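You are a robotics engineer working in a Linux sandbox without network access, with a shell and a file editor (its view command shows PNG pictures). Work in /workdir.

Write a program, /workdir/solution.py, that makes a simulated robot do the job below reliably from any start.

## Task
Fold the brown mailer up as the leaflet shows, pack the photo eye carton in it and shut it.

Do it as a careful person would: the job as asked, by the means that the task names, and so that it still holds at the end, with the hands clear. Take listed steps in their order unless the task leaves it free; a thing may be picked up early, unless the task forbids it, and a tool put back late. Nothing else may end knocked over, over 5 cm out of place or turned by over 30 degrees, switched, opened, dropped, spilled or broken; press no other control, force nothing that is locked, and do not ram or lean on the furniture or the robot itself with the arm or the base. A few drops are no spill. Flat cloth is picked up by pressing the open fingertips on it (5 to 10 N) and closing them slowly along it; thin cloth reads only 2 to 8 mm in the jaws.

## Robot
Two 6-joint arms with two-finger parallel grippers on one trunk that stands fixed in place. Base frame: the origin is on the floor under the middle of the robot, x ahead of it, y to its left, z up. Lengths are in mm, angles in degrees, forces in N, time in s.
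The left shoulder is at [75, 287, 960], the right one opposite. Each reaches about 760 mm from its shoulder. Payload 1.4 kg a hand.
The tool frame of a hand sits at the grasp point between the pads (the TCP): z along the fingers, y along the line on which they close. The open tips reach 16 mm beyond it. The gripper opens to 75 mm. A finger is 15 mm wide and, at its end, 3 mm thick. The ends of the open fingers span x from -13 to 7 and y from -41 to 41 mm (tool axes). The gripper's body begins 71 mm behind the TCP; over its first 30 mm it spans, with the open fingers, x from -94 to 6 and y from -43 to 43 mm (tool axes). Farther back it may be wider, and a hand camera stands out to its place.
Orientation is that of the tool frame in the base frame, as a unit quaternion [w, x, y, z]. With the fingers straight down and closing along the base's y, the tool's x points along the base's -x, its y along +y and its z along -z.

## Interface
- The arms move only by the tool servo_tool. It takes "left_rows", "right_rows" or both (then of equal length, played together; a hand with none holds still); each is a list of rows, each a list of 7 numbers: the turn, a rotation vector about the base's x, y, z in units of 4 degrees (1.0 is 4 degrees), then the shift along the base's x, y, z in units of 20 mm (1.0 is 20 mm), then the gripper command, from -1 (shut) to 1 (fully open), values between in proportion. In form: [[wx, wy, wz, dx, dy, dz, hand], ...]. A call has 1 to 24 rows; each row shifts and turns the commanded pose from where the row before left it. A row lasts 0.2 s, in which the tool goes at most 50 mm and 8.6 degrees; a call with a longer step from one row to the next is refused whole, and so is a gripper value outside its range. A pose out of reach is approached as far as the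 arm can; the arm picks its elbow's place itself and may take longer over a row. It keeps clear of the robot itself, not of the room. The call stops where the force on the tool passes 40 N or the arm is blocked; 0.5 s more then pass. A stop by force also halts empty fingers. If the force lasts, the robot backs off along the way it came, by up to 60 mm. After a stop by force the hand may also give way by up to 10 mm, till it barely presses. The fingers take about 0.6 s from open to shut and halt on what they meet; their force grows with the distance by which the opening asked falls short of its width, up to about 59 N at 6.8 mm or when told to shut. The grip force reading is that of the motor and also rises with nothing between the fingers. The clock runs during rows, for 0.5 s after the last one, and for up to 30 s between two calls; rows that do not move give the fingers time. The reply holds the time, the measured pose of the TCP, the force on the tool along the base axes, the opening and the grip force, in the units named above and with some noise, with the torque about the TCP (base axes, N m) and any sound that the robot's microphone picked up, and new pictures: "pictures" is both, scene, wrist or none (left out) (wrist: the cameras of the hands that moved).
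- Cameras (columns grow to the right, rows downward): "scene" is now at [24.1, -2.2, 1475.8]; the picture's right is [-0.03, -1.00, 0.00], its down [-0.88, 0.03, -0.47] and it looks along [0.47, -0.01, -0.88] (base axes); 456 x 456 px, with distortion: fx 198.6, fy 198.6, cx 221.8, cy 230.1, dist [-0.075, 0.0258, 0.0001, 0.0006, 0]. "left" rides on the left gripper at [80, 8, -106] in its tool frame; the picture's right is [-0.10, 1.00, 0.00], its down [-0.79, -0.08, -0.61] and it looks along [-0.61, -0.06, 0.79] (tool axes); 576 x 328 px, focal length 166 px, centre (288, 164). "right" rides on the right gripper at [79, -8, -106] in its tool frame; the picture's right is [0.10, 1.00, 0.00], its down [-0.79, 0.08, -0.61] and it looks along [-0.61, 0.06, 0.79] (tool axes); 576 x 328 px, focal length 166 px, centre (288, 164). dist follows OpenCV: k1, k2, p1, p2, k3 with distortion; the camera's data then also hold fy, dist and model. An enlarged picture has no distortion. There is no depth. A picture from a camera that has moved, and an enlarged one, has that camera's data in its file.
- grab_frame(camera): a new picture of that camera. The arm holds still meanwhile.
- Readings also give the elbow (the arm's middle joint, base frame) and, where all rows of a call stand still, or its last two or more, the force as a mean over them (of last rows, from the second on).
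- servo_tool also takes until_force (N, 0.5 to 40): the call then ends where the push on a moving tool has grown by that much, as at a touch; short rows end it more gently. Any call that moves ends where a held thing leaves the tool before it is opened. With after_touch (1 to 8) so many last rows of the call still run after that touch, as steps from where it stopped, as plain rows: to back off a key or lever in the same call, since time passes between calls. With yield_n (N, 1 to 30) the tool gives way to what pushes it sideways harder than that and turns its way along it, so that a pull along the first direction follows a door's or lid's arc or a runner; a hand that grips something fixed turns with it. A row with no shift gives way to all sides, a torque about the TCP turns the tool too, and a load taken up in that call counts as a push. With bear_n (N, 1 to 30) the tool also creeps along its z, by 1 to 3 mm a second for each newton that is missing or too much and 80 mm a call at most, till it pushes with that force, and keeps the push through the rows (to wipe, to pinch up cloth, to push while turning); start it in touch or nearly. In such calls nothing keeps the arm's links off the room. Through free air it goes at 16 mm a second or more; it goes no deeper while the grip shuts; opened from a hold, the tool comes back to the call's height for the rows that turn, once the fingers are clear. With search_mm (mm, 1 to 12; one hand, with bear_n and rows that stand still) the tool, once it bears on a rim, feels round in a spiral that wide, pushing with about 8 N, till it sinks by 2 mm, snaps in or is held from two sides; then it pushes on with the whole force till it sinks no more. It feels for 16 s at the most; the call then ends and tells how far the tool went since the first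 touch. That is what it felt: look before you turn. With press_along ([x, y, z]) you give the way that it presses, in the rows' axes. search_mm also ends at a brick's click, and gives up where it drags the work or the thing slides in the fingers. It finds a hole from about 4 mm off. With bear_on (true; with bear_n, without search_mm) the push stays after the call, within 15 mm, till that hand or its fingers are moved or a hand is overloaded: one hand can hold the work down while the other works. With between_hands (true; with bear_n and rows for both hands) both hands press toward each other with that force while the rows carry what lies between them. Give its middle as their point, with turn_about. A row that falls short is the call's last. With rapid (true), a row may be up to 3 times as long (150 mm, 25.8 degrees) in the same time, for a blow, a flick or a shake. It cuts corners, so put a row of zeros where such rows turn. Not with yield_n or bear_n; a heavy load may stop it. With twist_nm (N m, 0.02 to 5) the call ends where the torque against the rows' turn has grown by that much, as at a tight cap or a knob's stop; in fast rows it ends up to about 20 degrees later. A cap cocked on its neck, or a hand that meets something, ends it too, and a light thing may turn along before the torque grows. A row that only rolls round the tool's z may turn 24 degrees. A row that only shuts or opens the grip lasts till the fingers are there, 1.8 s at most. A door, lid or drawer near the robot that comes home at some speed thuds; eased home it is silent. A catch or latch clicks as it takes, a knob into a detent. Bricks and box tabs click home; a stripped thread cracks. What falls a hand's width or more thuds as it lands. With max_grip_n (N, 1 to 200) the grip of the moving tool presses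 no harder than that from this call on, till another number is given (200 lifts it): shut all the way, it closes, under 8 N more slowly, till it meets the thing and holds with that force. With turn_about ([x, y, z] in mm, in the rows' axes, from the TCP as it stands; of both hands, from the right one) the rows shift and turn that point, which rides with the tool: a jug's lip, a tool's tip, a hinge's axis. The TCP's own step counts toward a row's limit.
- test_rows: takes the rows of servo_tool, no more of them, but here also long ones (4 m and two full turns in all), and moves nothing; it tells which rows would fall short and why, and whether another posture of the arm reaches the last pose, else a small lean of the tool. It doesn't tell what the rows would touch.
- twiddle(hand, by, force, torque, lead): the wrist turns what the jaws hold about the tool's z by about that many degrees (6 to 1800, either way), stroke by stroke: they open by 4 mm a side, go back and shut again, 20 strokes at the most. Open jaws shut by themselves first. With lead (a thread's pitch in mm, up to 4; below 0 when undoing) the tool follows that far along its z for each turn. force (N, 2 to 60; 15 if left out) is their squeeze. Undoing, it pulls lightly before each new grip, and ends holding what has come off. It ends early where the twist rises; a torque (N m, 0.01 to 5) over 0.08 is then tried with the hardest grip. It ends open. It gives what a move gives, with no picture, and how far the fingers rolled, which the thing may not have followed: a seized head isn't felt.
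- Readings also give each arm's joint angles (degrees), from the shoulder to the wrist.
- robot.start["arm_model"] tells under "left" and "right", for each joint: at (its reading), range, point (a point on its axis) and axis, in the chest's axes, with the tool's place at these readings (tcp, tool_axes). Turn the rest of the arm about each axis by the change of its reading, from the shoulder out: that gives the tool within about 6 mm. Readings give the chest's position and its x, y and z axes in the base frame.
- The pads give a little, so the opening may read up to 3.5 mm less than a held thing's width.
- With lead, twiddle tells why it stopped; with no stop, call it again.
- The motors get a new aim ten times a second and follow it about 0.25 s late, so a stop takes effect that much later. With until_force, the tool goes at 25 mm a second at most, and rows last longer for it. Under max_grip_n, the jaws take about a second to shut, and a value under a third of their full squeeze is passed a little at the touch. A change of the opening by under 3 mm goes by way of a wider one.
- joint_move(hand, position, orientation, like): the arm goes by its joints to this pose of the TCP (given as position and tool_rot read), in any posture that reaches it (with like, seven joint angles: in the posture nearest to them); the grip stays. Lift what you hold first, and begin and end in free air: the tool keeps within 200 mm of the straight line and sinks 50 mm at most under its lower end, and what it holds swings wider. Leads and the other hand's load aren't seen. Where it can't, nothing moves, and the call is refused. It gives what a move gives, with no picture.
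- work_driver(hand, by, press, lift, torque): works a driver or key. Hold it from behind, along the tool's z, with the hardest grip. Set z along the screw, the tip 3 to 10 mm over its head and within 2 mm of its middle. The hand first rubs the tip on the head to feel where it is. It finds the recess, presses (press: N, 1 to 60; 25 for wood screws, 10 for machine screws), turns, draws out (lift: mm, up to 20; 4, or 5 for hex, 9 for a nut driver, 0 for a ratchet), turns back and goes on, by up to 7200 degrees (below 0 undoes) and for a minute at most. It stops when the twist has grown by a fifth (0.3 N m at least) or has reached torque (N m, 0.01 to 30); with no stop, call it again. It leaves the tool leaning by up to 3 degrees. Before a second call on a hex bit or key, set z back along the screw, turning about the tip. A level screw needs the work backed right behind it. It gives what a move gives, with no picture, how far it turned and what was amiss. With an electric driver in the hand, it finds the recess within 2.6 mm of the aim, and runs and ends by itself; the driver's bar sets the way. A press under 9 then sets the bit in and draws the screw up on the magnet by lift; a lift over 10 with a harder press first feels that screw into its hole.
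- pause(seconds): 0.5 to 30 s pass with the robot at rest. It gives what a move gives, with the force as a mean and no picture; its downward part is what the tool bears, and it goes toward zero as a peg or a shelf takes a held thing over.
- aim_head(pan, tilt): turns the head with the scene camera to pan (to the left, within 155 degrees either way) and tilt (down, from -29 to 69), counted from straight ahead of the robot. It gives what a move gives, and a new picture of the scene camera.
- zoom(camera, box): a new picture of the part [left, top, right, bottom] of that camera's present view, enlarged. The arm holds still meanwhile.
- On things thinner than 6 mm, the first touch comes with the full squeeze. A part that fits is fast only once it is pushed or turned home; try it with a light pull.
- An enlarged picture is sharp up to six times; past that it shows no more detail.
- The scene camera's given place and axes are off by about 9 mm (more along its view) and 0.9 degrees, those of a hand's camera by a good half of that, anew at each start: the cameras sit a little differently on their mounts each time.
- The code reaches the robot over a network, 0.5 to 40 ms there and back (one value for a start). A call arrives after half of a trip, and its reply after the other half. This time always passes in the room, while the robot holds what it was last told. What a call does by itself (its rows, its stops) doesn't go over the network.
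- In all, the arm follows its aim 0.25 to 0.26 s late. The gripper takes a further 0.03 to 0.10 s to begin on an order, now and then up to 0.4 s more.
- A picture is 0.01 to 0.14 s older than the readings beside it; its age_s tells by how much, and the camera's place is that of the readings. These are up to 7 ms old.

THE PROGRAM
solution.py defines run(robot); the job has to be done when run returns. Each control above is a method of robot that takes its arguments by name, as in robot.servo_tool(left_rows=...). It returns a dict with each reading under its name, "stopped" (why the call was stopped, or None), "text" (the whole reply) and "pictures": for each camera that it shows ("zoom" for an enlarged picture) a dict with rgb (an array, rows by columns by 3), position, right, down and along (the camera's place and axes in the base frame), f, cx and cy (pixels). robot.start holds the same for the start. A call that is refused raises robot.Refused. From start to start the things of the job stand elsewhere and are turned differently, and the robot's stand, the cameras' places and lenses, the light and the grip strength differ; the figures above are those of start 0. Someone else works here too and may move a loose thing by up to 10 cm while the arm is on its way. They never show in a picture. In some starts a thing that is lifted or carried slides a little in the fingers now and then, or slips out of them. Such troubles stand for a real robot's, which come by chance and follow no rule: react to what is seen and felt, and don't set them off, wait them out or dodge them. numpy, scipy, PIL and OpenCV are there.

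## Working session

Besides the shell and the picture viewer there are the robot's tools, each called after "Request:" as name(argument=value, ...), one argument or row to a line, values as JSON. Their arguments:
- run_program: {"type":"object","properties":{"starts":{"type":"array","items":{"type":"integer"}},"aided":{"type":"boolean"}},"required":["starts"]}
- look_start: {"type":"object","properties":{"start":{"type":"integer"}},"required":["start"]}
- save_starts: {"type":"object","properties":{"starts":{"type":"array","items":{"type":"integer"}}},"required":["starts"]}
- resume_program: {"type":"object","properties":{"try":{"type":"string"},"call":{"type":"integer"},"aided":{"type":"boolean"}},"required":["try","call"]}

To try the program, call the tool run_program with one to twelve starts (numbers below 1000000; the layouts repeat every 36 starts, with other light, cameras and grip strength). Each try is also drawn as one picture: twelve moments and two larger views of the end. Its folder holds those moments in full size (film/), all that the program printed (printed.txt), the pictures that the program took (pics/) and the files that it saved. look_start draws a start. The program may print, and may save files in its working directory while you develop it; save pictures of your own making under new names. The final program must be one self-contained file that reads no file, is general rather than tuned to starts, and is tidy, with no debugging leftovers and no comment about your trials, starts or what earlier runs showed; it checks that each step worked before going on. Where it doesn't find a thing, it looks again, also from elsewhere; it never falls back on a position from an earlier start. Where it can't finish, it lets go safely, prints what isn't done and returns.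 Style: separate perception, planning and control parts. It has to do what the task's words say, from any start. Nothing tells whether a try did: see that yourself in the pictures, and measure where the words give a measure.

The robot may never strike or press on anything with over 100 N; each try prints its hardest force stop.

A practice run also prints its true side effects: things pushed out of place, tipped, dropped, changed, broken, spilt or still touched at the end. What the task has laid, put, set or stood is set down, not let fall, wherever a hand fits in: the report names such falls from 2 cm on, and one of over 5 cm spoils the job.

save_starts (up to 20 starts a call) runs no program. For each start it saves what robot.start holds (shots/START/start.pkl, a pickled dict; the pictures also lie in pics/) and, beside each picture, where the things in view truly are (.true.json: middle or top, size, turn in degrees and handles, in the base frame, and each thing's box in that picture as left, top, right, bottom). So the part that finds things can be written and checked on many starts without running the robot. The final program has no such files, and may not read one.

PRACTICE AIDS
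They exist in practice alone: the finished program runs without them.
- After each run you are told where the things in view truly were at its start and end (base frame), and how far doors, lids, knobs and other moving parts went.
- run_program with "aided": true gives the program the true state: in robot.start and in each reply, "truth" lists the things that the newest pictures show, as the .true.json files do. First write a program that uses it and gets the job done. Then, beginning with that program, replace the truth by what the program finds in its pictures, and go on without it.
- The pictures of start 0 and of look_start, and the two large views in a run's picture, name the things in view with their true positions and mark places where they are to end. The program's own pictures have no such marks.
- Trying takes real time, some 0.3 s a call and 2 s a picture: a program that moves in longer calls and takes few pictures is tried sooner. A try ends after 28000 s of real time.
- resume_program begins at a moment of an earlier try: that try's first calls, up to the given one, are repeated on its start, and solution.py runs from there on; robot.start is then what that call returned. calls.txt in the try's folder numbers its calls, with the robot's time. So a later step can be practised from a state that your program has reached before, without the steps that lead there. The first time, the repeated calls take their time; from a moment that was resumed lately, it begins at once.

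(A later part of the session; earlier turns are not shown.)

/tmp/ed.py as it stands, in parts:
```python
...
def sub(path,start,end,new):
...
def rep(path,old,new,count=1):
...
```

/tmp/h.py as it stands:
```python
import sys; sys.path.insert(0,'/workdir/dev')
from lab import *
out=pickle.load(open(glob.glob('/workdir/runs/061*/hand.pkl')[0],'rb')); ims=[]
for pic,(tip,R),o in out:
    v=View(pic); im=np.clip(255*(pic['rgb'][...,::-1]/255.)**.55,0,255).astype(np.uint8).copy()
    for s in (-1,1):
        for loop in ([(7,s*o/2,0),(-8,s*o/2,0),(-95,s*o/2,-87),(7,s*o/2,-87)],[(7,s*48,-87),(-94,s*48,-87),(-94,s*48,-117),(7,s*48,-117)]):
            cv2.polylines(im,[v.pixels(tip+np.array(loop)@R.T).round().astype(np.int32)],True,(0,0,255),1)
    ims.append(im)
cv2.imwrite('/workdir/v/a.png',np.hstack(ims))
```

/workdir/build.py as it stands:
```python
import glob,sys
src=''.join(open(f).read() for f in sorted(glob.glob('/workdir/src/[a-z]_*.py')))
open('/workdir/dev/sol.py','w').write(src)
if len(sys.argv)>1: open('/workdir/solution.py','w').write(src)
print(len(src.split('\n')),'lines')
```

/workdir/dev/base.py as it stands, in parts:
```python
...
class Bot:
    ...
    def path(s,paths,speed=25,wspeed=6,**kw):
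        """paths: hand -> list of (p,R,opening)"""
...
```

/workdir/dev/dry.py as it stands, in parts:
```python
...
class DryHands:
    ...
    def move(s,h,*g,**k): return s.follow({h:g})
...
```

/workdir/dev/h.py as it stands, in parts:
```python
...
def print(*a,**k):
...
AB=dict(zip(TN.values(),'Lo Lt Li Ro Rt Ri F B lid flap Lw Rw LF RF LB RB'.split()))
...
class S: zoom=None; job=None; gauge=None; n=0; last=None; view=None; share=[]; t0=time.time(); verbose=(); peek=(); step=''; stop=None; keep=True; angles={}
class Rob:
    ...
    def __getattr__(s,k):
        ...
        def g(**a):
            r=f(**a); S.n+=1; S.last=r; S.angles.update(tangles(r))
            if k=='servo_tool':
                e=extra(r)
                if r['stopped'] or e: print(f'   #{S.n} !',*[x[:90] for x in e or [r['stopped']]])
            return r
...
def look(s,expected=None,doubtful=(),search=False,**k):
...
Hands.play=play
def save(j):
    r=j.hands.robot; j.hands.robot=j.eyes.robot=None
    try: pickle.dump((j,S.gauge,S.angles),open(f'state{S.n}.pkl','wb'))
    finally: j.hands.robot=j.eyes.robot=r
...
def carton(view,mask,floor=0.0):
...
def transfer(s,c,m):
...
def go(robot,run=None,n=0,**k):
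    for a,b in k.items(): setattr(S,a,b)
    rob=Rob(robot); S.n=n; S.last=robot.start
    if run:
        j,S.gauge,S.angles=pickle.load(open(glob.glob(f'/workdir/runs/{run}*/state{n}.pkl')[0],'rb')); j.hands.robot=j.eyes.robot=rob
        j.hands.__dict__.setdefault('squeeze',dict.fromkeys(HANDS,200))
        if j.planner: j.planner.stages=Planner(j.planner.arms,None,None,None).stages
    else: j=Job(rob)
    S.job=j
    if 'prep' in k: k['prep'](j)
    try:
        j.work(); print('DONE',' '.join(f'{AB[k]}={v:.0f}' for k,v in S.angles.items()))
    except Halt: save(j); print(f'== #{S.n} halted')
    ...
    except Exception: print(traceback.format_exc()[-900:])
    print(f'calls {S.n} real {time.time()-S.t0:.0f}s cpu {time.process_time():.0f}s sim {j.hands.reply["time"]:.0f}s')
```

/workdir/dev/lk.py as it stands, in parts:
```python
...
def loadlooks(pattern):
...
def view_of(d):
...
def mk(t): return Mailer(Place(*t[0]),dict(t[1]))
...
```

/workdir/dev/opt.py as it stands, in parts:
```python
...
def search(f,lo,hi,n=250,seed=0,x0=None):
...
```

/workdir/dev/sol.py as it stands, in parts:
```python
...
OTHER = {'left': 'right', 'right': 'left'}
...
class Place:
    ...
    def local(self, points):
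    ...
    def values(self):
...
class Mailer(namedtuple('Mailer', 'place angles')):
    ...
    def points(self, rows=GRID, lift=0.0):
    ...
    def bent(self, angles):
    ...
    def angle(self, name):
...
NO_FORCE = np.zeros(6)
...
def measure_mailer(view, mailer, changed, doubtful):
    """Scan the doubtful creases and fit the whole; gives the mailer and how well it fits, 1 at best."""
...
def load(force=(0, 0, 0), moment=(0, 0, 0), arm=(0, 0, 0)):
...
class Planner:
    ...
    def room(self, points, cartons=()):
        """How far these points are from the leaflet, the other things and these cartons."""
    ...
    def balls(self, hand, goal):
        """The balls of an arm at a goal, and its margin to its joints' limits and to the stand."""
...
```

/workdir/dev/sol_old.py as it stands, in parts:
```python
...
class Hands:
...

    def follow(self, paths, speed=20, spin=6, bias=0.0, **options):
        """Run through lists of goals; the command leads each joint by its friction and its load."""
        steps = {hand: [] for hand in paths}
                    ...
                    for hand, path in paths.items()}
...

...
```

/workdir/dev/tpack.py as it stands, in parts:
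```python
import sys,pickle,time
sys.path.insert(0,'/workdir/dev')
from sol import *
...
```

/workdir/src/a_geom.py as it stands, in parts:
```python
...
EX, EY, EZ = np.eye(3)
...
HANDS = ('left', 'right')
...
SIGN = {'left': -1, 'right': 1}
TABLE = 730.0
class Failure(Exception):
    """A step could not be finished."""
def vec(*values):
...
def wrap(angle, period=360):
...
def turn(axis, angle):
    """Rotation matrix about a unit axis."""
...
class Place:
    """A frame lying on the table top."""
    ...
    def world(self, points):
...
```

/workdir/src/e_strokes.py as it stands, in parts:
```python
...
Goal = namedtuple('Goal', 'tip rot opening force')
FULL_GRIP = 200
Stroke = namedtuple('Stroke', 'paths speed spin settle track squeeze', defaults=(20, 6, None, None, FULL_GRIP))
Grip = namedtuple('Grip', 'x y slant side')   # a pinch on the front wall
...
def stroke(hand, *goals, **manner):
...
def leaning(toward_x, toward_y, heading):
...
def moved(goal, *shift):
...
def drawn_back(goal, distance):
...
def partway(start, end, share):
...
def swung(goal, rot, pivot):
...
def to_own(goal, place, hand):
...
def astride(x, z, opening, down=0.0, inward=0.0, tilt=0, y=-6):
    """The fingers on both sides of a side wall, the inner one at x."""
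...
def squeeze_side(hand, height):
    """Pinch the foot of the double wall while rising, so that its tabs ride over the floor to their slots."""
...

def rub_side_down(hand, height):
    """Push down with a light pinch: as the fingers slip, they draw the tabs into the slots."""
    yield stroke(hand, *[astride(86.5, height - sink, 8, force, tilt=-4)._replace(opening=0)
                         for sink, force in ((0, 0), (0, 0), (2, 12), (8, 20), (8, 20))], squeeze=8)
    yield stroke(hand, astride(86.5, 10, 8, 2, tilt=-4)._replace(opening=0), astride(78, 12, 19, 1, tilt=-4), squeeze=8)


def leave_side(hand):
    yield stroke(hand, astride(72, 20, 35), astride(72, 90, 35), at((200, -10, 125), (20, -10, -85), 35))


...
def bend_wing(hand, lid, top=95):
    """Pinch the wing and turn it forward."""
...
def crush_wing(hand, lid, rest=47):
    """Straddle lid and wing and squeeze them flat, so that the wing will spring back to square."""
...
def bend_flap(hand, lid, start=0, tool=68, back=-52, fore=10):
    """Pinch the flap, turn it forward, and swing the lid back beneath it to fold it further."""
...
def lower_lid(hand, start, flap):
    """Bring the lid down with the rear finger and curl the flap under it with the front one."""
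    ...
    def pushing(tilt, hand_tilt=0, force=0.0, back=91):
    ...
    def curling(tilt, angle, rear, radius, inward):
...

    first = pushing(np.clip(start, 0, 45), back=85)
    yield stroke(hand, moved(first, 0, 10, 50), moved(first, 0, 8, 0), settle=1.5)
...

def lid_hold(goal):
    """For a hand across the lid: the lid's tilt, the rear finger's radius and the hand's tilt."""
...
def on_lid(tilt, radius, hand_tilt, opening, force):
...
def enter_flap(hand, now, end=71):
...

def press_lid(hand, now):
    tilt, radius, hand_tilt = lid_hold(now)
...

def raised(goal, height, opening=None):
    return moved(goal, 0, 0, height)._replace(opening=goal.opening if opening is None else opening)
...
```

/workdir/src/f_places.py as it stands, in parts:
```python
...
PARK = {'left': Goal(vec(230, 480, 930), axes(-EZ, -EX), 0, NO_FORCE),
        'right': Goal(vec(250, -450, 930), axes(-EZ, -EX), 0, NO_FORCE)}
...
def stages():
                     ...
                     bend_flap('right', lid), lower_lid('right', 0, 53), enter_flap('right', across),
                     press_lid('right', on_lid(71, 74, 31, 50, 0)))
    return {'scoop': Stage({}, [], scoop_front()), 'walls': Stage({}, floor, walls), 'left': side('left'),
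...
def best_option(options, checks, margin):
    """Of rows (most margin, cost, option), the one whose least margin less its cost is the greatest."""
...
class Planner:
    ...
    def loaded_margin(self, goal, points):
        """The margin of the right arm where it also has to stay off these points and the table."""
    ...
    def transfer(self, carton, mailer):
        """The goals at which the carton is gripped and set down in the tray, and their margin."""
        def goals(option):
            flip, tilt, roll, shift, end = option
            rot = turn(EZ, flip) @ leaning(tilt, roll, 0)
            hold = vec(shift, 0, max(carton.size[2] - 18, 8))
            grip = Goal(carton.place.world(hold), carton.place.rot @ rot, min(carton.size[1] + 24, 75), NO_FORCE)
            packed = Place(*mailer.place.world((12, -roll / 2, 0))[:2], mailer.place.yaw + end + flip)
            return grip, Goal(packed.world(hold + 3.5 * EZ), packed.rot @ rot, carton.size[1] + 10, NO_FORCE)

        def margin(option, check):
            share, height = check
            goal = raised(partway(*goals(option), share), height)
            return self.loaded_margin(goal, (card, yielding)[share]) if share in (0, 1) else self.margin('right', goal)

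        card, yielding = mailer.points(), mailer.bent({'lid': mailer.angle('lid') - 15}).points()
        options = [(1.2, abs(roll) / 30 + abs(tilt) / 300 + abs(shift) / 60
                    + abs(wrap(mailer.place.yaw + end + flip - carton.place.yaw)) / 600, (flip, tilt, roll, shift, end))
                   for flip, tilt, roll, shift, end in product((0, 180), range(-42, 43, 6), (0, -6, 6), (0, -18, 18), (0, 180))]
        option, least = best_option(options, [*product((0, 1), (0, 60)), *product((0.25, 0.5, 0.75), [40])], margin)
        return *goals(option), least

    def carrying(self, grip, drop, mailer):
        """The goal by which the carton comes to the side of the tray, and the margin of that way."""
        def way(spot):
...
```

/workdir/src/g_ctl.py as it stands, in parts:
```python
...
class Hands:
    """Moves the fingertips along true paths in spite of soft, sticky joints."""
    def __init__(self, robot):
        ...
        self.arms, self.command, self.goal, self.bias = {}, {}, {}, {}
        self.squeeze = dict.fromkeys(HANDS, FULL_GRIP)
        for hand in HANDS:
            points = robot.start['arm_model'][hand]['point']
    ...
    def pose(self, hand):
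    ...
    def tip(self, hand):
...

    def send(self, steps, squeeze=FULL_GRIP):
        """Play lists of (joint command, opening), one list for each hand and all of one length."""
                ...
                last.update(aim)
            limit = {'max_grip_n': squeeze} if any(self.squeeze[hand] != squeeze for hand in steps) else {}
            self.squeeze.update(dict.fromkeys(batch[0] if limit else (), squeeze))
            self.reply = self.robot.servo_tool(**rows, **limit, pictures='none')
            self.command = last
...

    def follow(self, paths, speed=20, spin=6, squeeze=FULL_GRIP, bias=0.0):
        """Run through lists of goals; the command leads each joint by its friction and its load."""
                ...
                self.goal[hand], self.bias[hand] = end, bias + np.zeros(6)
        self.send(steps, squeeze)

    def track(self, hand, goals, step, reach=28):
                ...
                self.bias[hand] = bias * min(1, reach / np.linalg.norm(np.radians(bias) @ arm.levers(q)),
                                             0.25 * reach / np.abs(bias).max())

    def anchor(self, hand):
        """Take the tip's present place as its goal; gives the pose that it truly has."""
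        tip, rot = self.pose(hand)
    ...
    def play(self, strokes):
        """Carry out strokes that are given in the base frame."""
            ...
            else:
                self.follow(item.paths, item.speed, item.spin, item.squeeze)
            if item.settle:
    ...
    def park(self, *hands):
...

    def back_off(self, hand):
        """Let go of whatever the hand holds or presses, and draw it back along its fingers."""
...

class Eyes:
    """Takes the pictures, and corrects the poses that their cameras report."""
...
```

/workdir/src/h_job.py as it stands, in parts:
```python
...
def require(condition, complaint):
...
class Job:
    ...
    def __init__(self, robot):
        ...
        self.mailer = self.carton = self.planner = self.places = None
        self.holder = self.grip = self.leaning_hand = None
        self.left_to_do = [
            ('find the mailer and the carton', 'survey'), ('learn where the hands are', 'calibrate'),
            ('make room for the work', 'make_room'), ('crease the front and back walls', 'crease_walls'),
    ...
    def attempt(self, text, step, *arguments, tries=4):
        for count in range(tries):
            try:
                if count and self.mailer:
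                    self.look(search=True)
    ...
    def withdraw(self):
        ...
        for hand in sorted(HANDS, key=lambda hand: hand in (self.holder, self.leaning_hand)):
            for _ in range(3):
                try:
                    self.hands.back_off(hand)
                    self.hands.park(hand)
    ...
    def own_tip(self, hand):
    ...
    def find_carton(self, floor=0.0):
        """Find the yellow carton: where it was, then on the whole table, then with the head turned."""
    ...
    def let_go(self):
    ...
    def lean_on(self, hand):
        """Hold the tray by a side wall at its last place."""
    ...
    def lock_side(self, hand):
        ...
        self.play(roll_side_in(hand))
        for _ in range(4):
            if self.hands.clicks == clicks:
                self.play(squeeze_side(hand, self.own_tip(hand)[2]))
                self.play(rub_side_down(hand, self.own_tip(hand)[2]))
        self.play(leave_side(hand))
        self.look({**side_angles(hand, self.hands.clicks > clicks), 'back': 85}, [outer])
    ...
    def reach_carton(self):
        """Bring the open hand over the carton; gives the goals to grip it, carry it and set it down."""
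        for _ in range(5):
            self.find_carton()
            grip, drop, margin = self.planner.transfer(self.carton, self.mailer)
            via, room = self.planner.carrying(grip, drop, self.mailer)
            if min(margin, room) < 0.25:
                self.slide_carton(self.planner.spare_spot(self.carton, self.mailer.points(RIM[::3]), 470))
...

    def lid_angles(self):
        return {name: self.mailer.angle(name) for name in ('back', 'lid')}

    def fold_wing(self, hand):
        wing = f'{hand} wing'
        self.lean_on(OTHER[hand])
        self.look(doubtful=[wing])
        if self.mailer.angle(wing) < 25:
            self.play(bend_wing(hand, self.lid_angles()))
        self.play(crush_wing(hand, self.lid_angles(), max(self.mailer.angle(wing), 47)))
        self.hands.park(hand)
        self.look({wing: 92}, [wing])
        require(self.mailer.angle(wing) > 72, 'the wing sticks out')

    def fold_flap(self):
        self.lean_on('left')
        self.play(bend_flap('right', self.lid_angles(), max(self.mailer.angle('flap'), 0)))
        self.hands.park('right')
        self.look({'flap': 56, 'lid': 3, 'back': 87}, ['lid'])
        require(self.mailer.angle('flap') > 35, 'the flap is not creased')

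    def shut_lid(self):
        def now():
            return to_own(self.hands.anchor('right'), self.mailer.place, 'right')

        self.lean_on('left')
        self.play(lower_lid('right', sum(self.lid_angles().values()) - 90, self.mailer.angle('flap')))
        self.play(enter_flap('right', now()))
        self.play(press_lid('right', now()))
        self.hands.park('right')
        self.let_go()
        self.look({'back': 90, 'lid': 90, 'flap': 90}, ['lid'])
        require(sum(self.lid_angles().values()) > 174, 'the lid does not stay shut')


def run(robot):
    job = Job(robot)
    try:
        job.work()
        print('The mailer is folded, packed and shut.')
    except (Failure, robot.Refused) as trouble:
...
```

```bash
cd /workdir; cat > dev/tfore.py <<'E'
from h import *
for run,n,tilt in (('111_start9',318,None),):
  for run in ('111_start9','111_start5','111_start2','111_start13','111_start6','115_start11'):
    log=open(f'/workdir/runs/{run}/log.txt').read()
    import re
    n=int(re.search(r'== #(\d+) fold_wing_l',log).group(1)); n0=int(re.search(r'== #(\d+) pack',log).group(1))
    j,_,A=pickle.load(open(f'/workdir/runs/{run}/state{n}.pkl','rb'))
    j0,_,_=pickle.load(open(f'/workdir/runs/{run}/state{n0}.pkl','rb'))
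    c=j.carton
    grip,drop,m=j.planner.transfer(c,j.mailer)
    ce,ra,_=j.planner.balls('right',drop)
    P=j.mailer.points(); g=cdist(ce,P).min(1)-ra
    print(run,'leant' in log,j.mailer.place.values(),{k:round(v) for k,v in j.mailer.angles.items() if k in('back','lid','flap')})
    print('  gaps',g.round()); print('  near',j.mailer.place.local(P[cdist(ce,P).argmin(1)[g.argmin()]]),j.mailer.place.local(ce[g.argmin()]), 'room',(j.planner.room(ce)-ra).min())
E
cd dev; python3 tfore.py
```

```text
(no output)
```

```bash
cd /workdir; cat dev/log.txt; rm dev/log.txt
```

```text
transfer 1.2 back [ 0.2 -0.   1. ] x [ 1.  -0.  -0.2]
111_start9 True [383.7  63.1 -82.9] {'back': 85, 'lid': -2}
  gaps [308. 306. 268. 238. 193. 150. 109.  71.  35.  13. -10.  45.  43.  39.  16.  41.  15.  35.  14.  30.  27.  19.  60.  58.  44.]
  near [-40.7  79.7 208.7] [-43.3  52.7 210.9] room 177.50135024405975
transfer 1.2 back [0.4 0.  0.9] x [ 0.9  0.  -0.4]
111_start5 True [361.9  73.7 -82.2] {'back': 87, 'lid': -2}
  gaps [322. 319. 286. 249. 200. 154. 109.  69.  34.   7. -16.  38.  38.  34.  12.  50.  11.  40.  10.  28.  28.  19.  54.  48.  34.]
  near [  0.   74.9 209.2] [  1.5  55.  216.9] room 227.5210142951638
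transfer 1.2 back [0.1 0.  1. ] x [ 1.   0.  -0.1]
111_start2 True [424.1  37.1 -95.7] {'back': 89, 'lid': -1}
  gaps [298. 274. 224. 202. 161. 124.  88.  55.  22.   4. -16.  30.  32.  30.   9.  34.   8.  31.   8.  30.  25.  17.  51.  51.  38.]
  near [-68.8  64.3 204.6] [-70.9  43.9 204.1] room 217.17445080482491
transfer 1.2 back [ 0.4 -0.   0.9] x [ 0.9 -0.  -0.4]
111_start13 False [375.5 111.5 -89.2] {'back': 86, 'lid': -1}
  gaps [336. 323. 278. 244. 196. 151. 107.  68.  37.  10.  -9.  37.  37.  34.  12.  50.  11.  40.  10.  28.  28.  19.  54.  49.  35.]
  near [ -8.1  74.3 209.2] [ -4.4  48.3 219.8] room 205.00953662806054
transfer 0.9 back [ 0.7 -0.   0.7] x [ 0.7 -0.  -0.7]
111_start6 False [399.  123.2 -95.3] {'back': 85, 'lid': -1}
  gaps [361. 341. 307. 260. 211. 167. 123.  85.  47.  15.  -1.  42.  35.  32.  12.  57.  10.  39.   8.  19.  28.  20.  44.  35.  38.]
  near [ 59.1  75.3 208.3] [ 56.7  41.5 220.5] room 237.71082010119602
transfer 1.2 back [0.1 0.  1. ] x [ 1.   0.  -0.1]
115_start11 True [362.5  58.5 -95.1] {'back': 90, 'lid': -3}
  gaps [298. 271. 222. 201. 161. 124.  90.  57.  25.   8. -12.  32.  34.  31.  10.  35.   9.  32.   9.  31.  27.  18.  52.  52.  39.]
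  near [-68.8  64.8 204.6] [-73.8  40.  204.9] room 162.47588779420087
```

```bash
cd /workdir; cat dev/ed.py; cat dev/tpack.py; cat > /tmp/e1.py <<'E'
import sys; sys.path.insert(0,'/workdir/dev')
from ed import *
E_,G,H,F='src/e_strokes.py','src/g_ctl.py','src/h_job.py','src/f_places.py'
rep(E_,"""FULL_GRIP = 200
Stroke = namedtuple('Stroke', 'paths speed spin settle track squeeze', defaults=(20, 6, None, None, FULL_GRIP))""",
"""Stroke = namedtuple('Stroke', 'paths speed spin settle track', defaults=(20, 6, None, None))""")
sub(E_,"def rub_side_down","def leave_side",'''def rub_side_down(hand, height):
    """Push down while easing the pinch: as the fingers slip, they draw the tabs into the slots."""
    yield stroke(hand, *[astride(86.5, height - sink, opening, force, tilt=-4)
                         for sink, opening, force in ((0, 8, 4), (2, 9, 10), (5, 11, 10), (7, 14, 6))], speed=4)
    yield stroke(hand, astride(80, 11, 18, 1, tilt=-4), astride(76, 7, 22, tilt=-4), speed=4)


''')
rep(G,"        self.squeeze = dict.fromkeys(HANDS, FULL_GRIP)\n","")
rep(G,"def send(self, steps, squeeze=FULL_GRIP):","def send(self, steps):")
rep(G,"""            limit = {'max_grip_n': squeeze} if any(self.squeeze[hand] != squeeze for hand in steps) else {}
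            self.squeeze.update(dict.fromkeys(batch[0] if limit else (), squeeze))
            self.reply = self.robot.servo_tool(**rows, **limit, pictures='none')""","""            self.reply = self.robot.servo_tool(**rows, pictures='none')""")
rep(G,"speed=20, spin=6, squeeze=FULL_GRIP, bias=0.0","speed=20, spin=6, bias=0.0")
rep(G,"self.send(steps, squeeze)","self.send(steps)")
rep(G,"item.speed, item.spin, item.squeeze)","item.speed, item.spin)")
rep(G,"""                                             0.25 * reach / np.abs(bias).max())
""","""                                             0.25 * reach / np.abs(bias).max())
                if np.linalg.norm(self.tip(hand) - goal.tip) > reach:
                    raise Failure('the card does not give way')
""")
sub(G,"    def back_off","class Eyes",'''    def back_off(self, hand, shift=None):
        """Let go of whatever the hand holds or presses, and draw it back: along its fingers, or by a shift."""
        now = Goal(*self.pose(hand), self.command[hand][2], NO_FORCE)
        if np.linalg.norm(now.tip - PARK[hand].tip) > 30:
            loose = now._replace(opening=min(self.opening(hand) + 14, 75) if self.opening(hand) > 1 else 0)
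            away = drawn_back(loose, np.clip((TABLE + 100 - now.tip[2]) / max(-now.rot[2, 2], 0.5), 35, 110))
            self.follow({hand: [now, loose, loose, moved(loose, *shift) if shift else away]}, speed=12)


''')
rep(H,"""            for _ in range(3):
                try:
                    self.hands.back_off(hand)""","""            for shift in (None, (20, 0, 80), (60, 50 * -SIGN[hand], 40), None):
                try:
                    self.hands.back_off(hand, shift)""")
rep(H,"""        for _ in range(4):
            if self.hands.clicks == clicks:
                self.play(squeeze_side(hand, self.own_tip(hand)[2]))
                self.play(rub_side_down(hand, self.own_tip(hand)[2]))
""","""        for move in (squeeze_side, rub_side_down) * 4:
            if self.hands.clicks == clicks:
                self.play(move(hand, self.own_tip(hand)[2]))
""")
sub(F,"        def goals(option):\n            flip, tilt, roll","    def carrying",'''        def goals(option):
            flip, tilt, shift, end, roll = option
            rot = turn(EZ, flip) @ leaning(tilt, 0, 0)
            hold = vec(shift, 0, max(carton.size[2] - 18, 8))
            grip = Goal(carton.place.world(hold), carton.place.rot @ rot, min(carton.size[1] + 24, 75), NO_FORCE)
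            packed = Place(*mailer.place.world((12, roll / 3, 0))[:2], mailer.place.yaw + end + flip)
            drop = Goal(packed.world(hold + 3.5 * EZ), packed.rot @ rot, carton.size[1] + 10, NO_FORCE)
            return grip, swung(drop, turn(mailer.place.rot[:, 0], roll), mailer.place.world((0, -carton.size[1] / 2, 3)))

        def margin(option, check):
            share, height = check
            goal = raised(partway(*goals(option), share), height)
            return self.loaded_margin(goal, card) if share in (0, 1) else self.margin('right', goal)

        card = mailer.points()
        options = [(0.8, roll / 60 + abs(tilt) / 300 + abs(shift) / 60
                    + abs(wrap(mailer.place.yaw + end + flip - carton.place.yaw)) / 600, (flip, tilt, shift, end, roll))
                   for flip, tilt, shift, end, roll in product((0, 180), range(-42, 43, 6), (0, -18, 18), (0, 180), (3, 6, 9))]
        option, least = best_option(options, [*product((0, 1), (0, 30, 60)), *product((0.25, 0.5, 0.75), [40])], margin)
        return *goals(option), least

''')
E
python3 /tmp/e1.py; grep -n "SIGN *=" src/a_geom.py; python3 build.py; python3 dev/tfore.py
```

```text
import re
def sub(path,start,end,new):
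    s=open(path).read(); i=s.index(start); j=s.index(end,i) if end else len(s)
    open(path,'w').write(s[:i]+new+s[j:])
def rep(path,old,new,count=1):
    s=open(path).read(); assert s.count(old)>=1,old
    assert count!=1 or s.count(old)==1,('many',old)
    open(path,'w').write(s.replace(old,new))
import sys,pickle,time
sys.path.insert(0,'/workdir/dev')
from sol import *
np.set_printoptions(precision=0,suppress=True,linewidth=200)
D=pickle.load(open('/workdir/data/survey.pkl','rb'))
arms={h:Arm(h,(60,-300*SIGN[h],960)) for h in HANDS}
for k in range(18):
    m,e,l,y,g=D[k]; t=time.time()
    P=Planner(arms,e,l,[g] if g else [])
    tg,mg=P.place_for('lid',Place(374,123,-95),[y])
    M=Mailer(tg,{**P.stages['lid'].angles,'back':86})
    grip,drop,m1=P.transfer(y,M); via,m2=P.carrying(grip,drop,M); A=arms['right']
    card=M.points()
    w=[to_world(x,tg,'right') for x in way_into_tray(to_own(drop,tg,'right'))]
    m3=min(P.loaded_margin(partway(w[0],w[1],s),card) for s in np.linspace(0,1,9))
    print(k,tg.values(),f'e{e.beyond(tg.origin):.0f} {mg:.1f} c',tg.local(y.place.origin)[:2],f'{m1:.1f} {m2:.1f} {m3:.1f}',tg.local(drop.tip)[:2],-100*drop.rot[:,2]@tg.rot,round(drop.rot[:,0]@tg.rot[:,0]),'via',tg.local(via.tip)[:2],f'e{e.beyond(via.tip):.0f},{e.beyond(w[0].tip):.0f}','j6',vec(*[A.readings(x.tip,x.rot)[0][5] for x in (grip,drop)]),f'{time.time()-t:.1f}s')
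23:SIGN = {'left': -1, 'right': 1}
2235 lines
transfer 0.8 back [ 0.2 -0.1  1. ] x [ 1.   0.  -0.2]
111_start9 True [383.7  63.1 -82.9] {'back': 85, 'lid': -2}
  gaps [317. 319. 287. 255. 209. 167. 127.  90.  56.  34.  12.  64.  60.  52.  26.  37.  24.  31.  23.  25.  23.  22.  72.  67.  46.]
  near [-40.7  79.7 208.7] [-44.   32.  218.2] room 187.2356641743596
transfer 0.6 back [ 0.3 -0.1  0.9] x [ 1.   0.  -0.3]
111_start5 True [361.9  73.7 -82.2] {'back': 87, 'lid': -2}
  gaps [329. 330. 301. 265. 218. 174. 133.  96.  63.  38.  18.  68.  62.  54.  28.  40.  25.  32.  23.  23.  24.  23.  73.  59.  41.]
  near [-24.4  74.9 209.2] [-21.2  22.9 225.4] room 244.38324503872525
transfer 0.8 back [ 0.1 -0.2  1. ] x [ 1.   0.  -0.1]
111_start2 True [424.1  37.1 -95.7] {'back': 89, 'lid': -1}
  gaps [312. 293. 252. 228. 187. 149. 114.  81.  51.  34.  15.  60.  56.  49.  23.  28.  22.  25.  21.  24.  19.  21.  71.  69.  53.]
  near [-68.8  64.3 204.6] [-72.2  13.1 213.1] room 230.43733455066
transfer 0.8 back [ 0.4 -0.1  0.9] x [ 0.9  0.  -0.4]
111_start13 False [375.5 111.5 -89.2] {'back': 86, 'lid': -1}
  gaps [344. 336. 295. 259. 211. 167. 124.  86.  57.  31.  13.  56.  53.  47.  23.  46.  20.  36.  18.  24.  28.  22.  65.  51.  36.]
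  near [ -8.1  74.3 209.2] [ -4.5  27.5 226.3] room 214.18880926679842
transfer 0.6 back [ 0.7 -0.   0.7] x [ 0.7  0.  -0.7]
111_start6 False [399.  123.2 -95.3] {'back': 85, 'lid': -1}
  gaps [363. 345. 312. 265. 217. 172. 130.  93.  56.  24.   9.  50.  43.  39.  17.  55.  15.  36.  12.  19.  30.  21.  46.  36.  38.]
  near [ 59.1  75.3 208.3] [ 57.1  32.  223.2] room 241.6369990547551
transfer 0.8 back [ 0.1 -0.1  1. ] x [ 1.   0.  -0.1]
115_start11 True [362.5  58.5 -95.1] {'back': 90, 'lid': -3}
  gaps [307. 284. 241. 219. 178. 141. 106.  74.  45.  28.   9.  52.  50.  44.  19.  31.  19.  28.  18.  27.  23.  20.  65.  64.  50.]
  near [-68.8  64.8 204.6] [-74.6  19.5 211.1] room 169.49427809847404
```

```bash
cd /workdir; python3 dev/tpack.py
```

```text
0 [386.  46. -89.] e159 2.0 c [162. 167.] 0.4 1.5 3.1 [12.  1.] [ 31. -10.  95.] 1 via [222. 141.] e106,19 j6 [-58. -44.] 3.8s
1 [374. 118. -88.] e105 0.9 c [286. 266.] 0.6 1.5 3.2 [12.  1.] [50. -9. 86.] 1 via [222. 141.] e52,-35 j6 [-18. -39.] 5.1s
2 [374.  45. -89.] e141 2.0 c [250. 166.] 0.8 1.5 1.8 [12.  1.] [-10. -10.  99.] 1 via [312.  61.] e-32,1 j6 [-93. -37.] 2.8s
3 [374.  48. -88.] e195 2.0 c [255. 224.] -0.2 1.5 3.1 [12.  1.] [67. -8. 74.] 1 via [222.  21.] e56,55 j6 [-86. -46.] 4.0s
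4 [386. 100. -90.] e105 1.1 c [215. 270.] 0.3 1.5 3.2 [12.  1.] [59. -8. 80.] 1 via [222. 141.] e52,-35 j6 [-19. -40.] 9.1s
5 [386.  52. -88.] e105 2.0 c [163. 192.] 0.4 1.4 3.2 [12.  1.] [ 31. -10.  95.] 1 via [222. 141.] e52,-35 j6 [-11. -44.] 3.2s
6 [362. 154. -88.] e105 0.3 c [227. 277.] 0.4 1.5 3.1 [12.  1.] [67. -4. 74.] 1 via [192. 101.] e44,-36 j6 [-39. -34.] 6.2s
7 [374.  49. -90.] e105 2.0 c [114. 187.] 0.6 1.5 3.1 [12.  1.] [ 41. -10.  91.] 1 via [222. 141.] e52,-35 j6 [-54. -44.] 3.9s
8 [386.  47. -89.] e195 2.0 c [231. 196.] 0.4 1.5 3.1 [12.  1.] [ 31. -10.  95.] 1 via [222. 141.] e142,55 j6 [  6. -44.] 4.4s
9 [386.  45. -90.] e195 2.0 c [202. 177.] 0.6 1.5 3.2 [12.  1.] [ 21. -15.  97.] 1 via [252. 141.] e122,55 j6 [-19. -42.] 3.4s
10 [374.  48. -88.] e159 2.0 c [215. 142.] 0.7 1.4 3.2 [12.  1.] [ 10. -16.  98.] 1 via [282. 141.] e65,19 j6 [-11. -41.] 4.0s
11 [386.  40. -90.] e213 2.0 c [317. 126.] 0.8 1.5 2.8 [12.  1.] [  0. -16.  99.] 1 via [312. 101.] e69,73 j6 [ 14. -40.] 4.4s
12 [386.  51. -89.] e159 2.0 c [188. 154.] 0.6 1.5 3.2 [12.  1.] [ 21. -15.  97.] 1 via [252. 141.] e86,19 j6 [-51. -43.] 4.6s
13 [386.  96. -90.] e105 1.2 c [167. 160.] 0.8 1.5 3.2 [12.  1.] [ 31. -10.  95.] 1 via [222. 141.] e52,-35 j6 [-25. -40.] 6.1s
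14 [374.  45. -88.] e141 2.0 c [221. 171.] 0.8 1.5 1.9 [12.  1.] [-10. -10.  99.] 1 via [312.  61.] e-32,1 j6 [-96. -38.] 2.8s
15 [374. 116. -89.] e105 0.9 c [229. 298.] 0.1 1.5 3.0 [12.  1.] [67. -4. 74.] 1 via [222. 141.] e52,-36 j6 [-17. -38.] 5.3s
16 [374.  63. -88.] e105 1.9 c [206. 145.] 0.6 0.9 2.3 [12.  1.] [  0. -10.  99.] 1 via [282. 101.] e-18,-35 j6 [ 55. -39.] 3.1s
17 [374. 133. -89.] e105 0.6 c [275. 270.] 0.3 1.5 3.2 [12.  1.] [59. -8. 80.] 1 via [192. 101.] e44,-35 j6 [-41. -38.] 5.6s
```

```bash
cd /workdir; cat > /tmp/e2.py <<'E'
import sys; sys.path.insert(0,'/workdir/dev')
from ed import *
E_,G,H,F='src/e_strokes.py','src/g_ctl.py','src/h_job.py','src/f_places.py'
sub(E_,"    first = pushing(np.clip(start, 0, 45), back=85)","def lid_hold",'''    if start < 38:
        first = pushing(max(start, 0), back=85)
        yield stroke(hand, moved(first, 0, 10, 50), moved(first, 0, 8, 0), settle=1.5)
        for row in (10, 0, 0.3), (20, 0, 0.5), (35, 0, 0.8), (47, -2, 1), (58, -5, 1):
            if row[0] > start:
                yield stroke(hand, pushing(*row), track=7 if row[0] < 40 else 5)
    else:
        first = curling(start, flap, 33, 37, 0)._replace(force=NO_FORCE)
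        yield stroke(hand, moved(first, 90, 0, 50), moved(first, 0, 0, 40), moved(first, 0, 0, 8), settle=1.5)
    yield stroke(hand, curling(58, min(flap, 70), 33, 37, 0), curling(58, 75, 34, 36, 0.3), curling(59, 92, 35, 35, 0.8),
                 curling(60, 110, 36, 35, 1), track=4)


''')
sub(E_,"def press_lid","def raised",'''def release_flap(hand, now):
    tilt, radius, hand_tilt = lid_hold(now)
    yield stroke(hand, on_lid(tilt + 1, radius, hand_tilt - 8, now.opening + 8, 1.3),
                 on_lid(tilt + 3, radius, hand_tilt - 20, now.opening + 22, 1.5), on_lid(tilt + 7, radius, 2, 68, 1.5), track=4)


def reach_lid(hand, tilt, radius=74):
    above = moved(on_lid(tilt, radius, 0, 68, 0), 0, 0, 10)
    yield stroke(hand, moved(above, 120, 0, 70), moved(above, 20, 0, 45), above, settle=1.5)


def press_lid(hand, radius=74):
    yield stroke(hand, on_lid(86, radius, 0, 68, 2), on_lid(93, radius, 0, 68, 3), track=4)
    shut = on_lid(90, radius, 0, 68, 0)
    yield stroke(hand, shut, moved(shut, 0, 0, 20), speed=4)
    yield stroke(hand, moved(shut, 40, 0, 80), moved(shut, 170, 0, 90))


''')
rep(F,"press_lid('right', on_lid(71, 74, 31, 50, 0)))","release_flap('right', on_lid(71, 74, 31, 50, 0)), press_lid('right'))")
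sub(H,"    def lid_angles","def run(robot)",'''    def lid_angles(self):
        return {name: self.mailer.angle(name) for name in ('back', 'lid')}

    def lid_tilt(self):
        """How far the lid leans forward: 0 when it stands upright, 90 when it is shut."""
        return sum(self.lid_angles().values()) - 90

    def fold_wing(self, hand):
        wing = f'{hand} wing'
        self.lean_on(OTHER[hand])
        self.look(doubtful=[wing])
        if self.mailer.angle(wing) < 25:
            self.play(bend_wing(hand, self.lid_angles()))
        if self.mailer.angle(wing) < 85:
            self.play(crush_wing(hand, self.lid_angles(), max(self.mailer.angle(wing), 47)))
            self.hands.park(hand)
            self.look({wing: 92}, [wing])
        require(self.mailer.angle(wing) > 81 - 2 * self.retries, 'the wing sticks out')

    def fold_flap(self):
        self.lean_on('left')
        self.play(bend_flap('right', self.lid_angles(), max(self.mailer.angle('flap'), 0)))
        self.hands.park('right')
        self.look({'flap': 56, 'lid': 3, 'back': 87}, ['lid'])
        require(self.mailer.angle('flap') > 35, 'the flap is not creased')

    def prepare_lid(self):
        """After a failure: see how the lid stands, and fold again what has sprung back."""
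        self.look(doubtful=['lid', 'flap', *[f'{hand} wing' for hand in HANDS]])
        if self.lid_tilt() < 30:
            for hand in HANDS:
                if self.mailer.angle(f'{hand} wing') < 85:
                    self.fold_wing(hand)
            if self.mailer.angle('flap') < 45:
                self.fold_flap()

    def shut_lid(self):
        def now():
            return to_own(self.hands.anchor('right'), self.mailer.place, 'right')

        if self.retries:
            self.prepare_lid()
        self.lean_on('left')
        if self.lid_tilt() < 66:
            self.play(lower_lid('right', self.lid_tilt(), self.mailer.angle('flap')))
            self.play(enter_flap('right', now()))
            across = now()
            self.play(release_flap('right', across), press_lid('right', lid_hold(across)[1]))
        else:
            self.play(reach_lid('right', self.lid_tilt()), press_lid('right'))
        self.hands.park('right')
        self.let_go()
        self.look({'back': 90, 'lid': 90, 'flap': 90}, ['lid'])
        require(self.lid_tilt() > 85, 'the lid does not stay shut')


''')
rep(H,"""        for count in range(tries):
            try:
                if count and self.mailer:""","""        for self.retries in range(tries):
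            try:
                if self.retries and self.mailer:""")
rep(H,"        self.holder = self.grip = self.leaning_hand = None\n","        self.holder = self.grip = self.leaning_hand = None\n        self.retries = 0\n")
rep(H,"""        for _ in range(5):
            self.find_carton()
            grip,""","""        for need in (0.25, -0.1, -0.5, -1, -1):
            self.find_carton()
            grip,""")
rep(H,"if min(margin, room) < 0.25:","if min(margin, room) < need:")
rep('dev/h.py',"        j.hands.__dict__.setdefault('squeeze',dict.fromkeys(HANDS,200))\n","")
rep('dev/h.py',"def save(j):","""_track=Hands.track
def track(s,hand,goals,step,*a):
    _track(s,hand,goals,step,*a); S.terr.append(np.linalg.norm(s.tip(hand)-s.goal[hand].tip))
S.terr=[]
Hands.track=track
def save(j):""")
rep('dev/h.py',"    print(f'calls {S.n}","    print('track',np.array(S.terr).round())\n    print(f'calls {S.n}")
rep('dev/h.py',"                if r['stopped'] or e: print(f'   #{S.n} !',*[x[:90] for x in e or [r['stopped']]])","                if (r['stopped'] or e) and 'left the tool' not in (r['stopped'] or ''): print(f'   #{S.n} !',*[x[:110] for x in e or [r['stopped']]])")
E
python3 /tmp/e2.py; python3 build.py; cat dev/sl.py; cat dev/lk.py
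```

```text
2268 lines
"""show saved looks: sl.py run n n n"""
import sys; sys.path.insert(0,'/workdir/dev')
from lk import *
L=[d for d in loadlooks(sys.argv[1]) if str(d['n']) in sys.argv[2:]]
imgs=[]
for d in L:
    v=view_of(d); print(d['n'],d['who'],{AB[k]:round(x) for k,x in d['true'][1].items()})
    imgs.append((v.rgb,draw(v,mk(d['est']))))
save([i[0] for i in imgs]+[i[1] for i in imgs],'/workdir/v/a.png',len(imgs))
"""offline access to saved looks"""
import sys,pickle,glob
sys.path.insert(0,'/workdir/dev')
import sol
from sol import *
from h import AB
def loadlooks(pattern):
    out=[]
    for f in sorted(glob.glob(f'/workdir/runs/{pattern}/looks.pkl')):
        with open(f,'rb') as fh:
            while True:
                try: d=pickle.load(fh)
                except EOFError: break
                d['run']=f.split('/')[-2]; out.append(d)
    return out
def view_of(d):
    pic={**d['pic'],'rgb':cv2.imdecode(d['pic']['rgb'],1)}
    v=View(pic); v.position=d['position']; v.rot=d['rot']
    old=np.unpackbits(d['hidden'])[:v.light.size].reshape(v.light.shape)>0
    v.hidden=old&~(shrunk((v.light<0.56)&(v.strength<0.15),5)&~v.hidden) if d['run']<'112' else old
    return v
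def mk(t): return Mailer(Place(*t[0]),dict(t[1]))
def draw(v,m,img=None,col=(255,0,0),k=1):
    img=cv2.resize(v.rgb,None,fx=k,fy=k,interpolation=cv2.INTER_CUBIC) if img is None else img
    for face in card_faces(m)[::2]:
        cv2.polylines(img,[np.round(((v.pixels(face)+0.5)*k-0.5)*16).astype(np.int32)],True,col,1,cv2.LINE_AA,4)
    return img
def save(imgs,path,cols=3):
    h=max(i.shape[0] for i in imgs); w=max(i.shape[1] for i in imgs)
    rows=(len(imgs)+cols-1)//cols; out=np.zeros((rows*h,cols*w,3),np.uint8)
    for n,i in enumerate(imgs): out[n//cols*h:n//cols*h+i.shape[0],n%cols*w:n%cols*w+i.shape[1]]=i
    cv2.imwrite(path,out[...,::-1])
```

```bash
cd /workdir; cat > /tmp/t1.py <<'E'
import sys; sys.path.insert(0,'/workdir/dev')
from lk import *
for run,ns in (('111_start6',(485,487,488,548)),('115_start11',(534,536,537)),('111_start9',range(440,600)),('111_start5',range(440,600)),('111_start2',range(440,600))):
    for d in loadlooks(run):
        if d['n'] in ns and d['step']=='shut_lid':
            v=view_of(d); m=mk(d['est'])
            r,q=measure_mailer(v,m,(),['lid','flap','left wing','right wing'])
            print(run,d['n'],d['who'],f'{q:.2f}',' '.join(f"{AB[n]}{r.angle(n):.0f}/{d['true'][1].get(n,-99):.0f}" for n in ('back','lid','flap','left wing','right wing')))
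E
python3 /tmp/t1.py; cat > solution.py <<'E'
import sys; sys.path.insert(0,'/workdir/dev')
from h import *
def run(robot):
    go(robot,tries=3)
E
```

```text
111_start6 485 shut_lid 0.78 B93/-99 lid50/51 flap46/45 Lw125/90 Rw87/-99
111_start6 487 attempt 0.82 B93/-99 lid50/51 flap46/45 Lw107/90 Rw87/-99
111_start6 488 lean_on 0.77 B93/-99 lid50/51 flap45/45 Lw115/90 Rw87/-99
111_start6 548 shut_lid 0.74 B92/-99 lid53/52 flap34/45 Lw95/90 Rw87/-99
115_start11 534 shut_lid 0.85 B93/-99 lid3/-99 flap19/62 Lw92/90 Rw69/69
115_start11 536 attempt 0.86 B93/-99 lid3/-99 flap20/62 Lw92/90 Rw65/69
115_start11 537 lean_on 0.87 B94/-99 lid3/-99 flap19/62 Lw92/90 Rw65/69
111_start9 460 shut_lid 0.24 B91/-99 lid88/-99 flap20/-99 Lw87/94 Rw83/-99
111_start9 462 attempt 0.24 B91/-99 lid88/-99 flap20/-99 Lw91/94 Rw84/-99
111_start9 463 lean_on 0.23 B91/-99 lid88/-99 flap20/-99 Lw90/94 Rw84/-99
111_start9 471 lean_on 0.24 B92/84 lid88/-3 flap20/45 Lw90/94 Rw83/89
111_start5 503 shut_lid 0.86 B92/-99 lid88/-99 flap85/-99 Lw84/89 Rw80/-99
111_start2 487 shut_lid 0.89 B92/-99 lid21/-99 flap53/-99 Lw90/89 Rw87/89
111_start2 489 attempt 0.87 B92/-99 lid20/-99 flap53/-99 Lw91/89 Rw87/89
111_start2 490 lean_on 0.89 B92/-99 lid21/-99 flap52/-99 Lw90/89 Rw87/89
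111_start2 498 lean_on 0.79 B91/91 lid21/22 flap100/52 Lw87/89 Rw87/89
111_start2 555 shut_lid 0.76 B93/-99 lid90/-99 flap87/-99 Lw80/89 Rw92/-99
```

```bash
cd /workdir; grep -A22 "fold_flap t" runs/111_start2/log.txt | cut -c1-150; python3 - <<'E'
import sys; sys.path.insert(0,'/workdir/dev')
from ed import *
rep('src/h_job.py',"""            if self.mailer.angle('flap') < 45:
                self.fold_flap()""","""            self.mailer = self.mailer.bent({'flap': np.clip(self.mailer.angle('flap'), 35, 55)})
            self.fold_flap()""")
E
python3 build.py
```

```text
== #392 fold_flap t696
#406 look fold_flap 0.89 err[-1.3  0.6]0.3 mv[ 3. -0.]0 flap66/55
== #406 shut_lid t722
   #429 ! stopped in row 1 (right hand): the held thing left the tool; the commanded pose is now the
   #431 ! stopped in row 1 (right hand): the held thing left the tool; the commanded pose is now the
   #433 ! stopped in row 1 (right hand): the held thing left the tool; the commanded pose is now the
   #439 ! stopped in row 1 (right hand): the held thing left the tool; the commanded pose is now the
   #466 ! stopped in row 1 (right hand): the held thing left the tool; the commanded pose is now the
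   #479 ! stopped in row 3 (right hand): the held thing left the tool; the commanded pose is now the
#487 look shut_lid 0.16 0.73 err[-1.4  0.7]0.4 mv[ -0. -58.]0 B91/? lid22/? flap92/?
Trouble in the step "shut the lid": the lid does not stay shut.
#489 look attempt 0.77 err[-1.5  0.6]0.4 mv[ 1. -1.]-0 
#490 look lean_on 0.76 err[-1.5  0.6]0.4 mv[ 1. -1.]-0 
#498 look lean_on 0.69 err[-0.6  0.2]0.4 mv[ 1. -1.]-0 flap92/52
   #529 ! stopped in row 1 (right hand): the held thing left the tool; the commanded pose is now the
#555 look shut_lid 0.78 err[-0.1 -1.1]-0.2 mv[1. 0.]1 B91/? lid89/? flap92/?
DONE Lo=90 Lt=82 Li=97 B=91 lid=91 flap=89 Lw=89 Rw=89 LF=90 LB=90 Ro=90 Rt=85 Ri=94 F=88 RF=90 RB=90
calls 555 real 846s cpu 111s sim 947s
2268 lines
```

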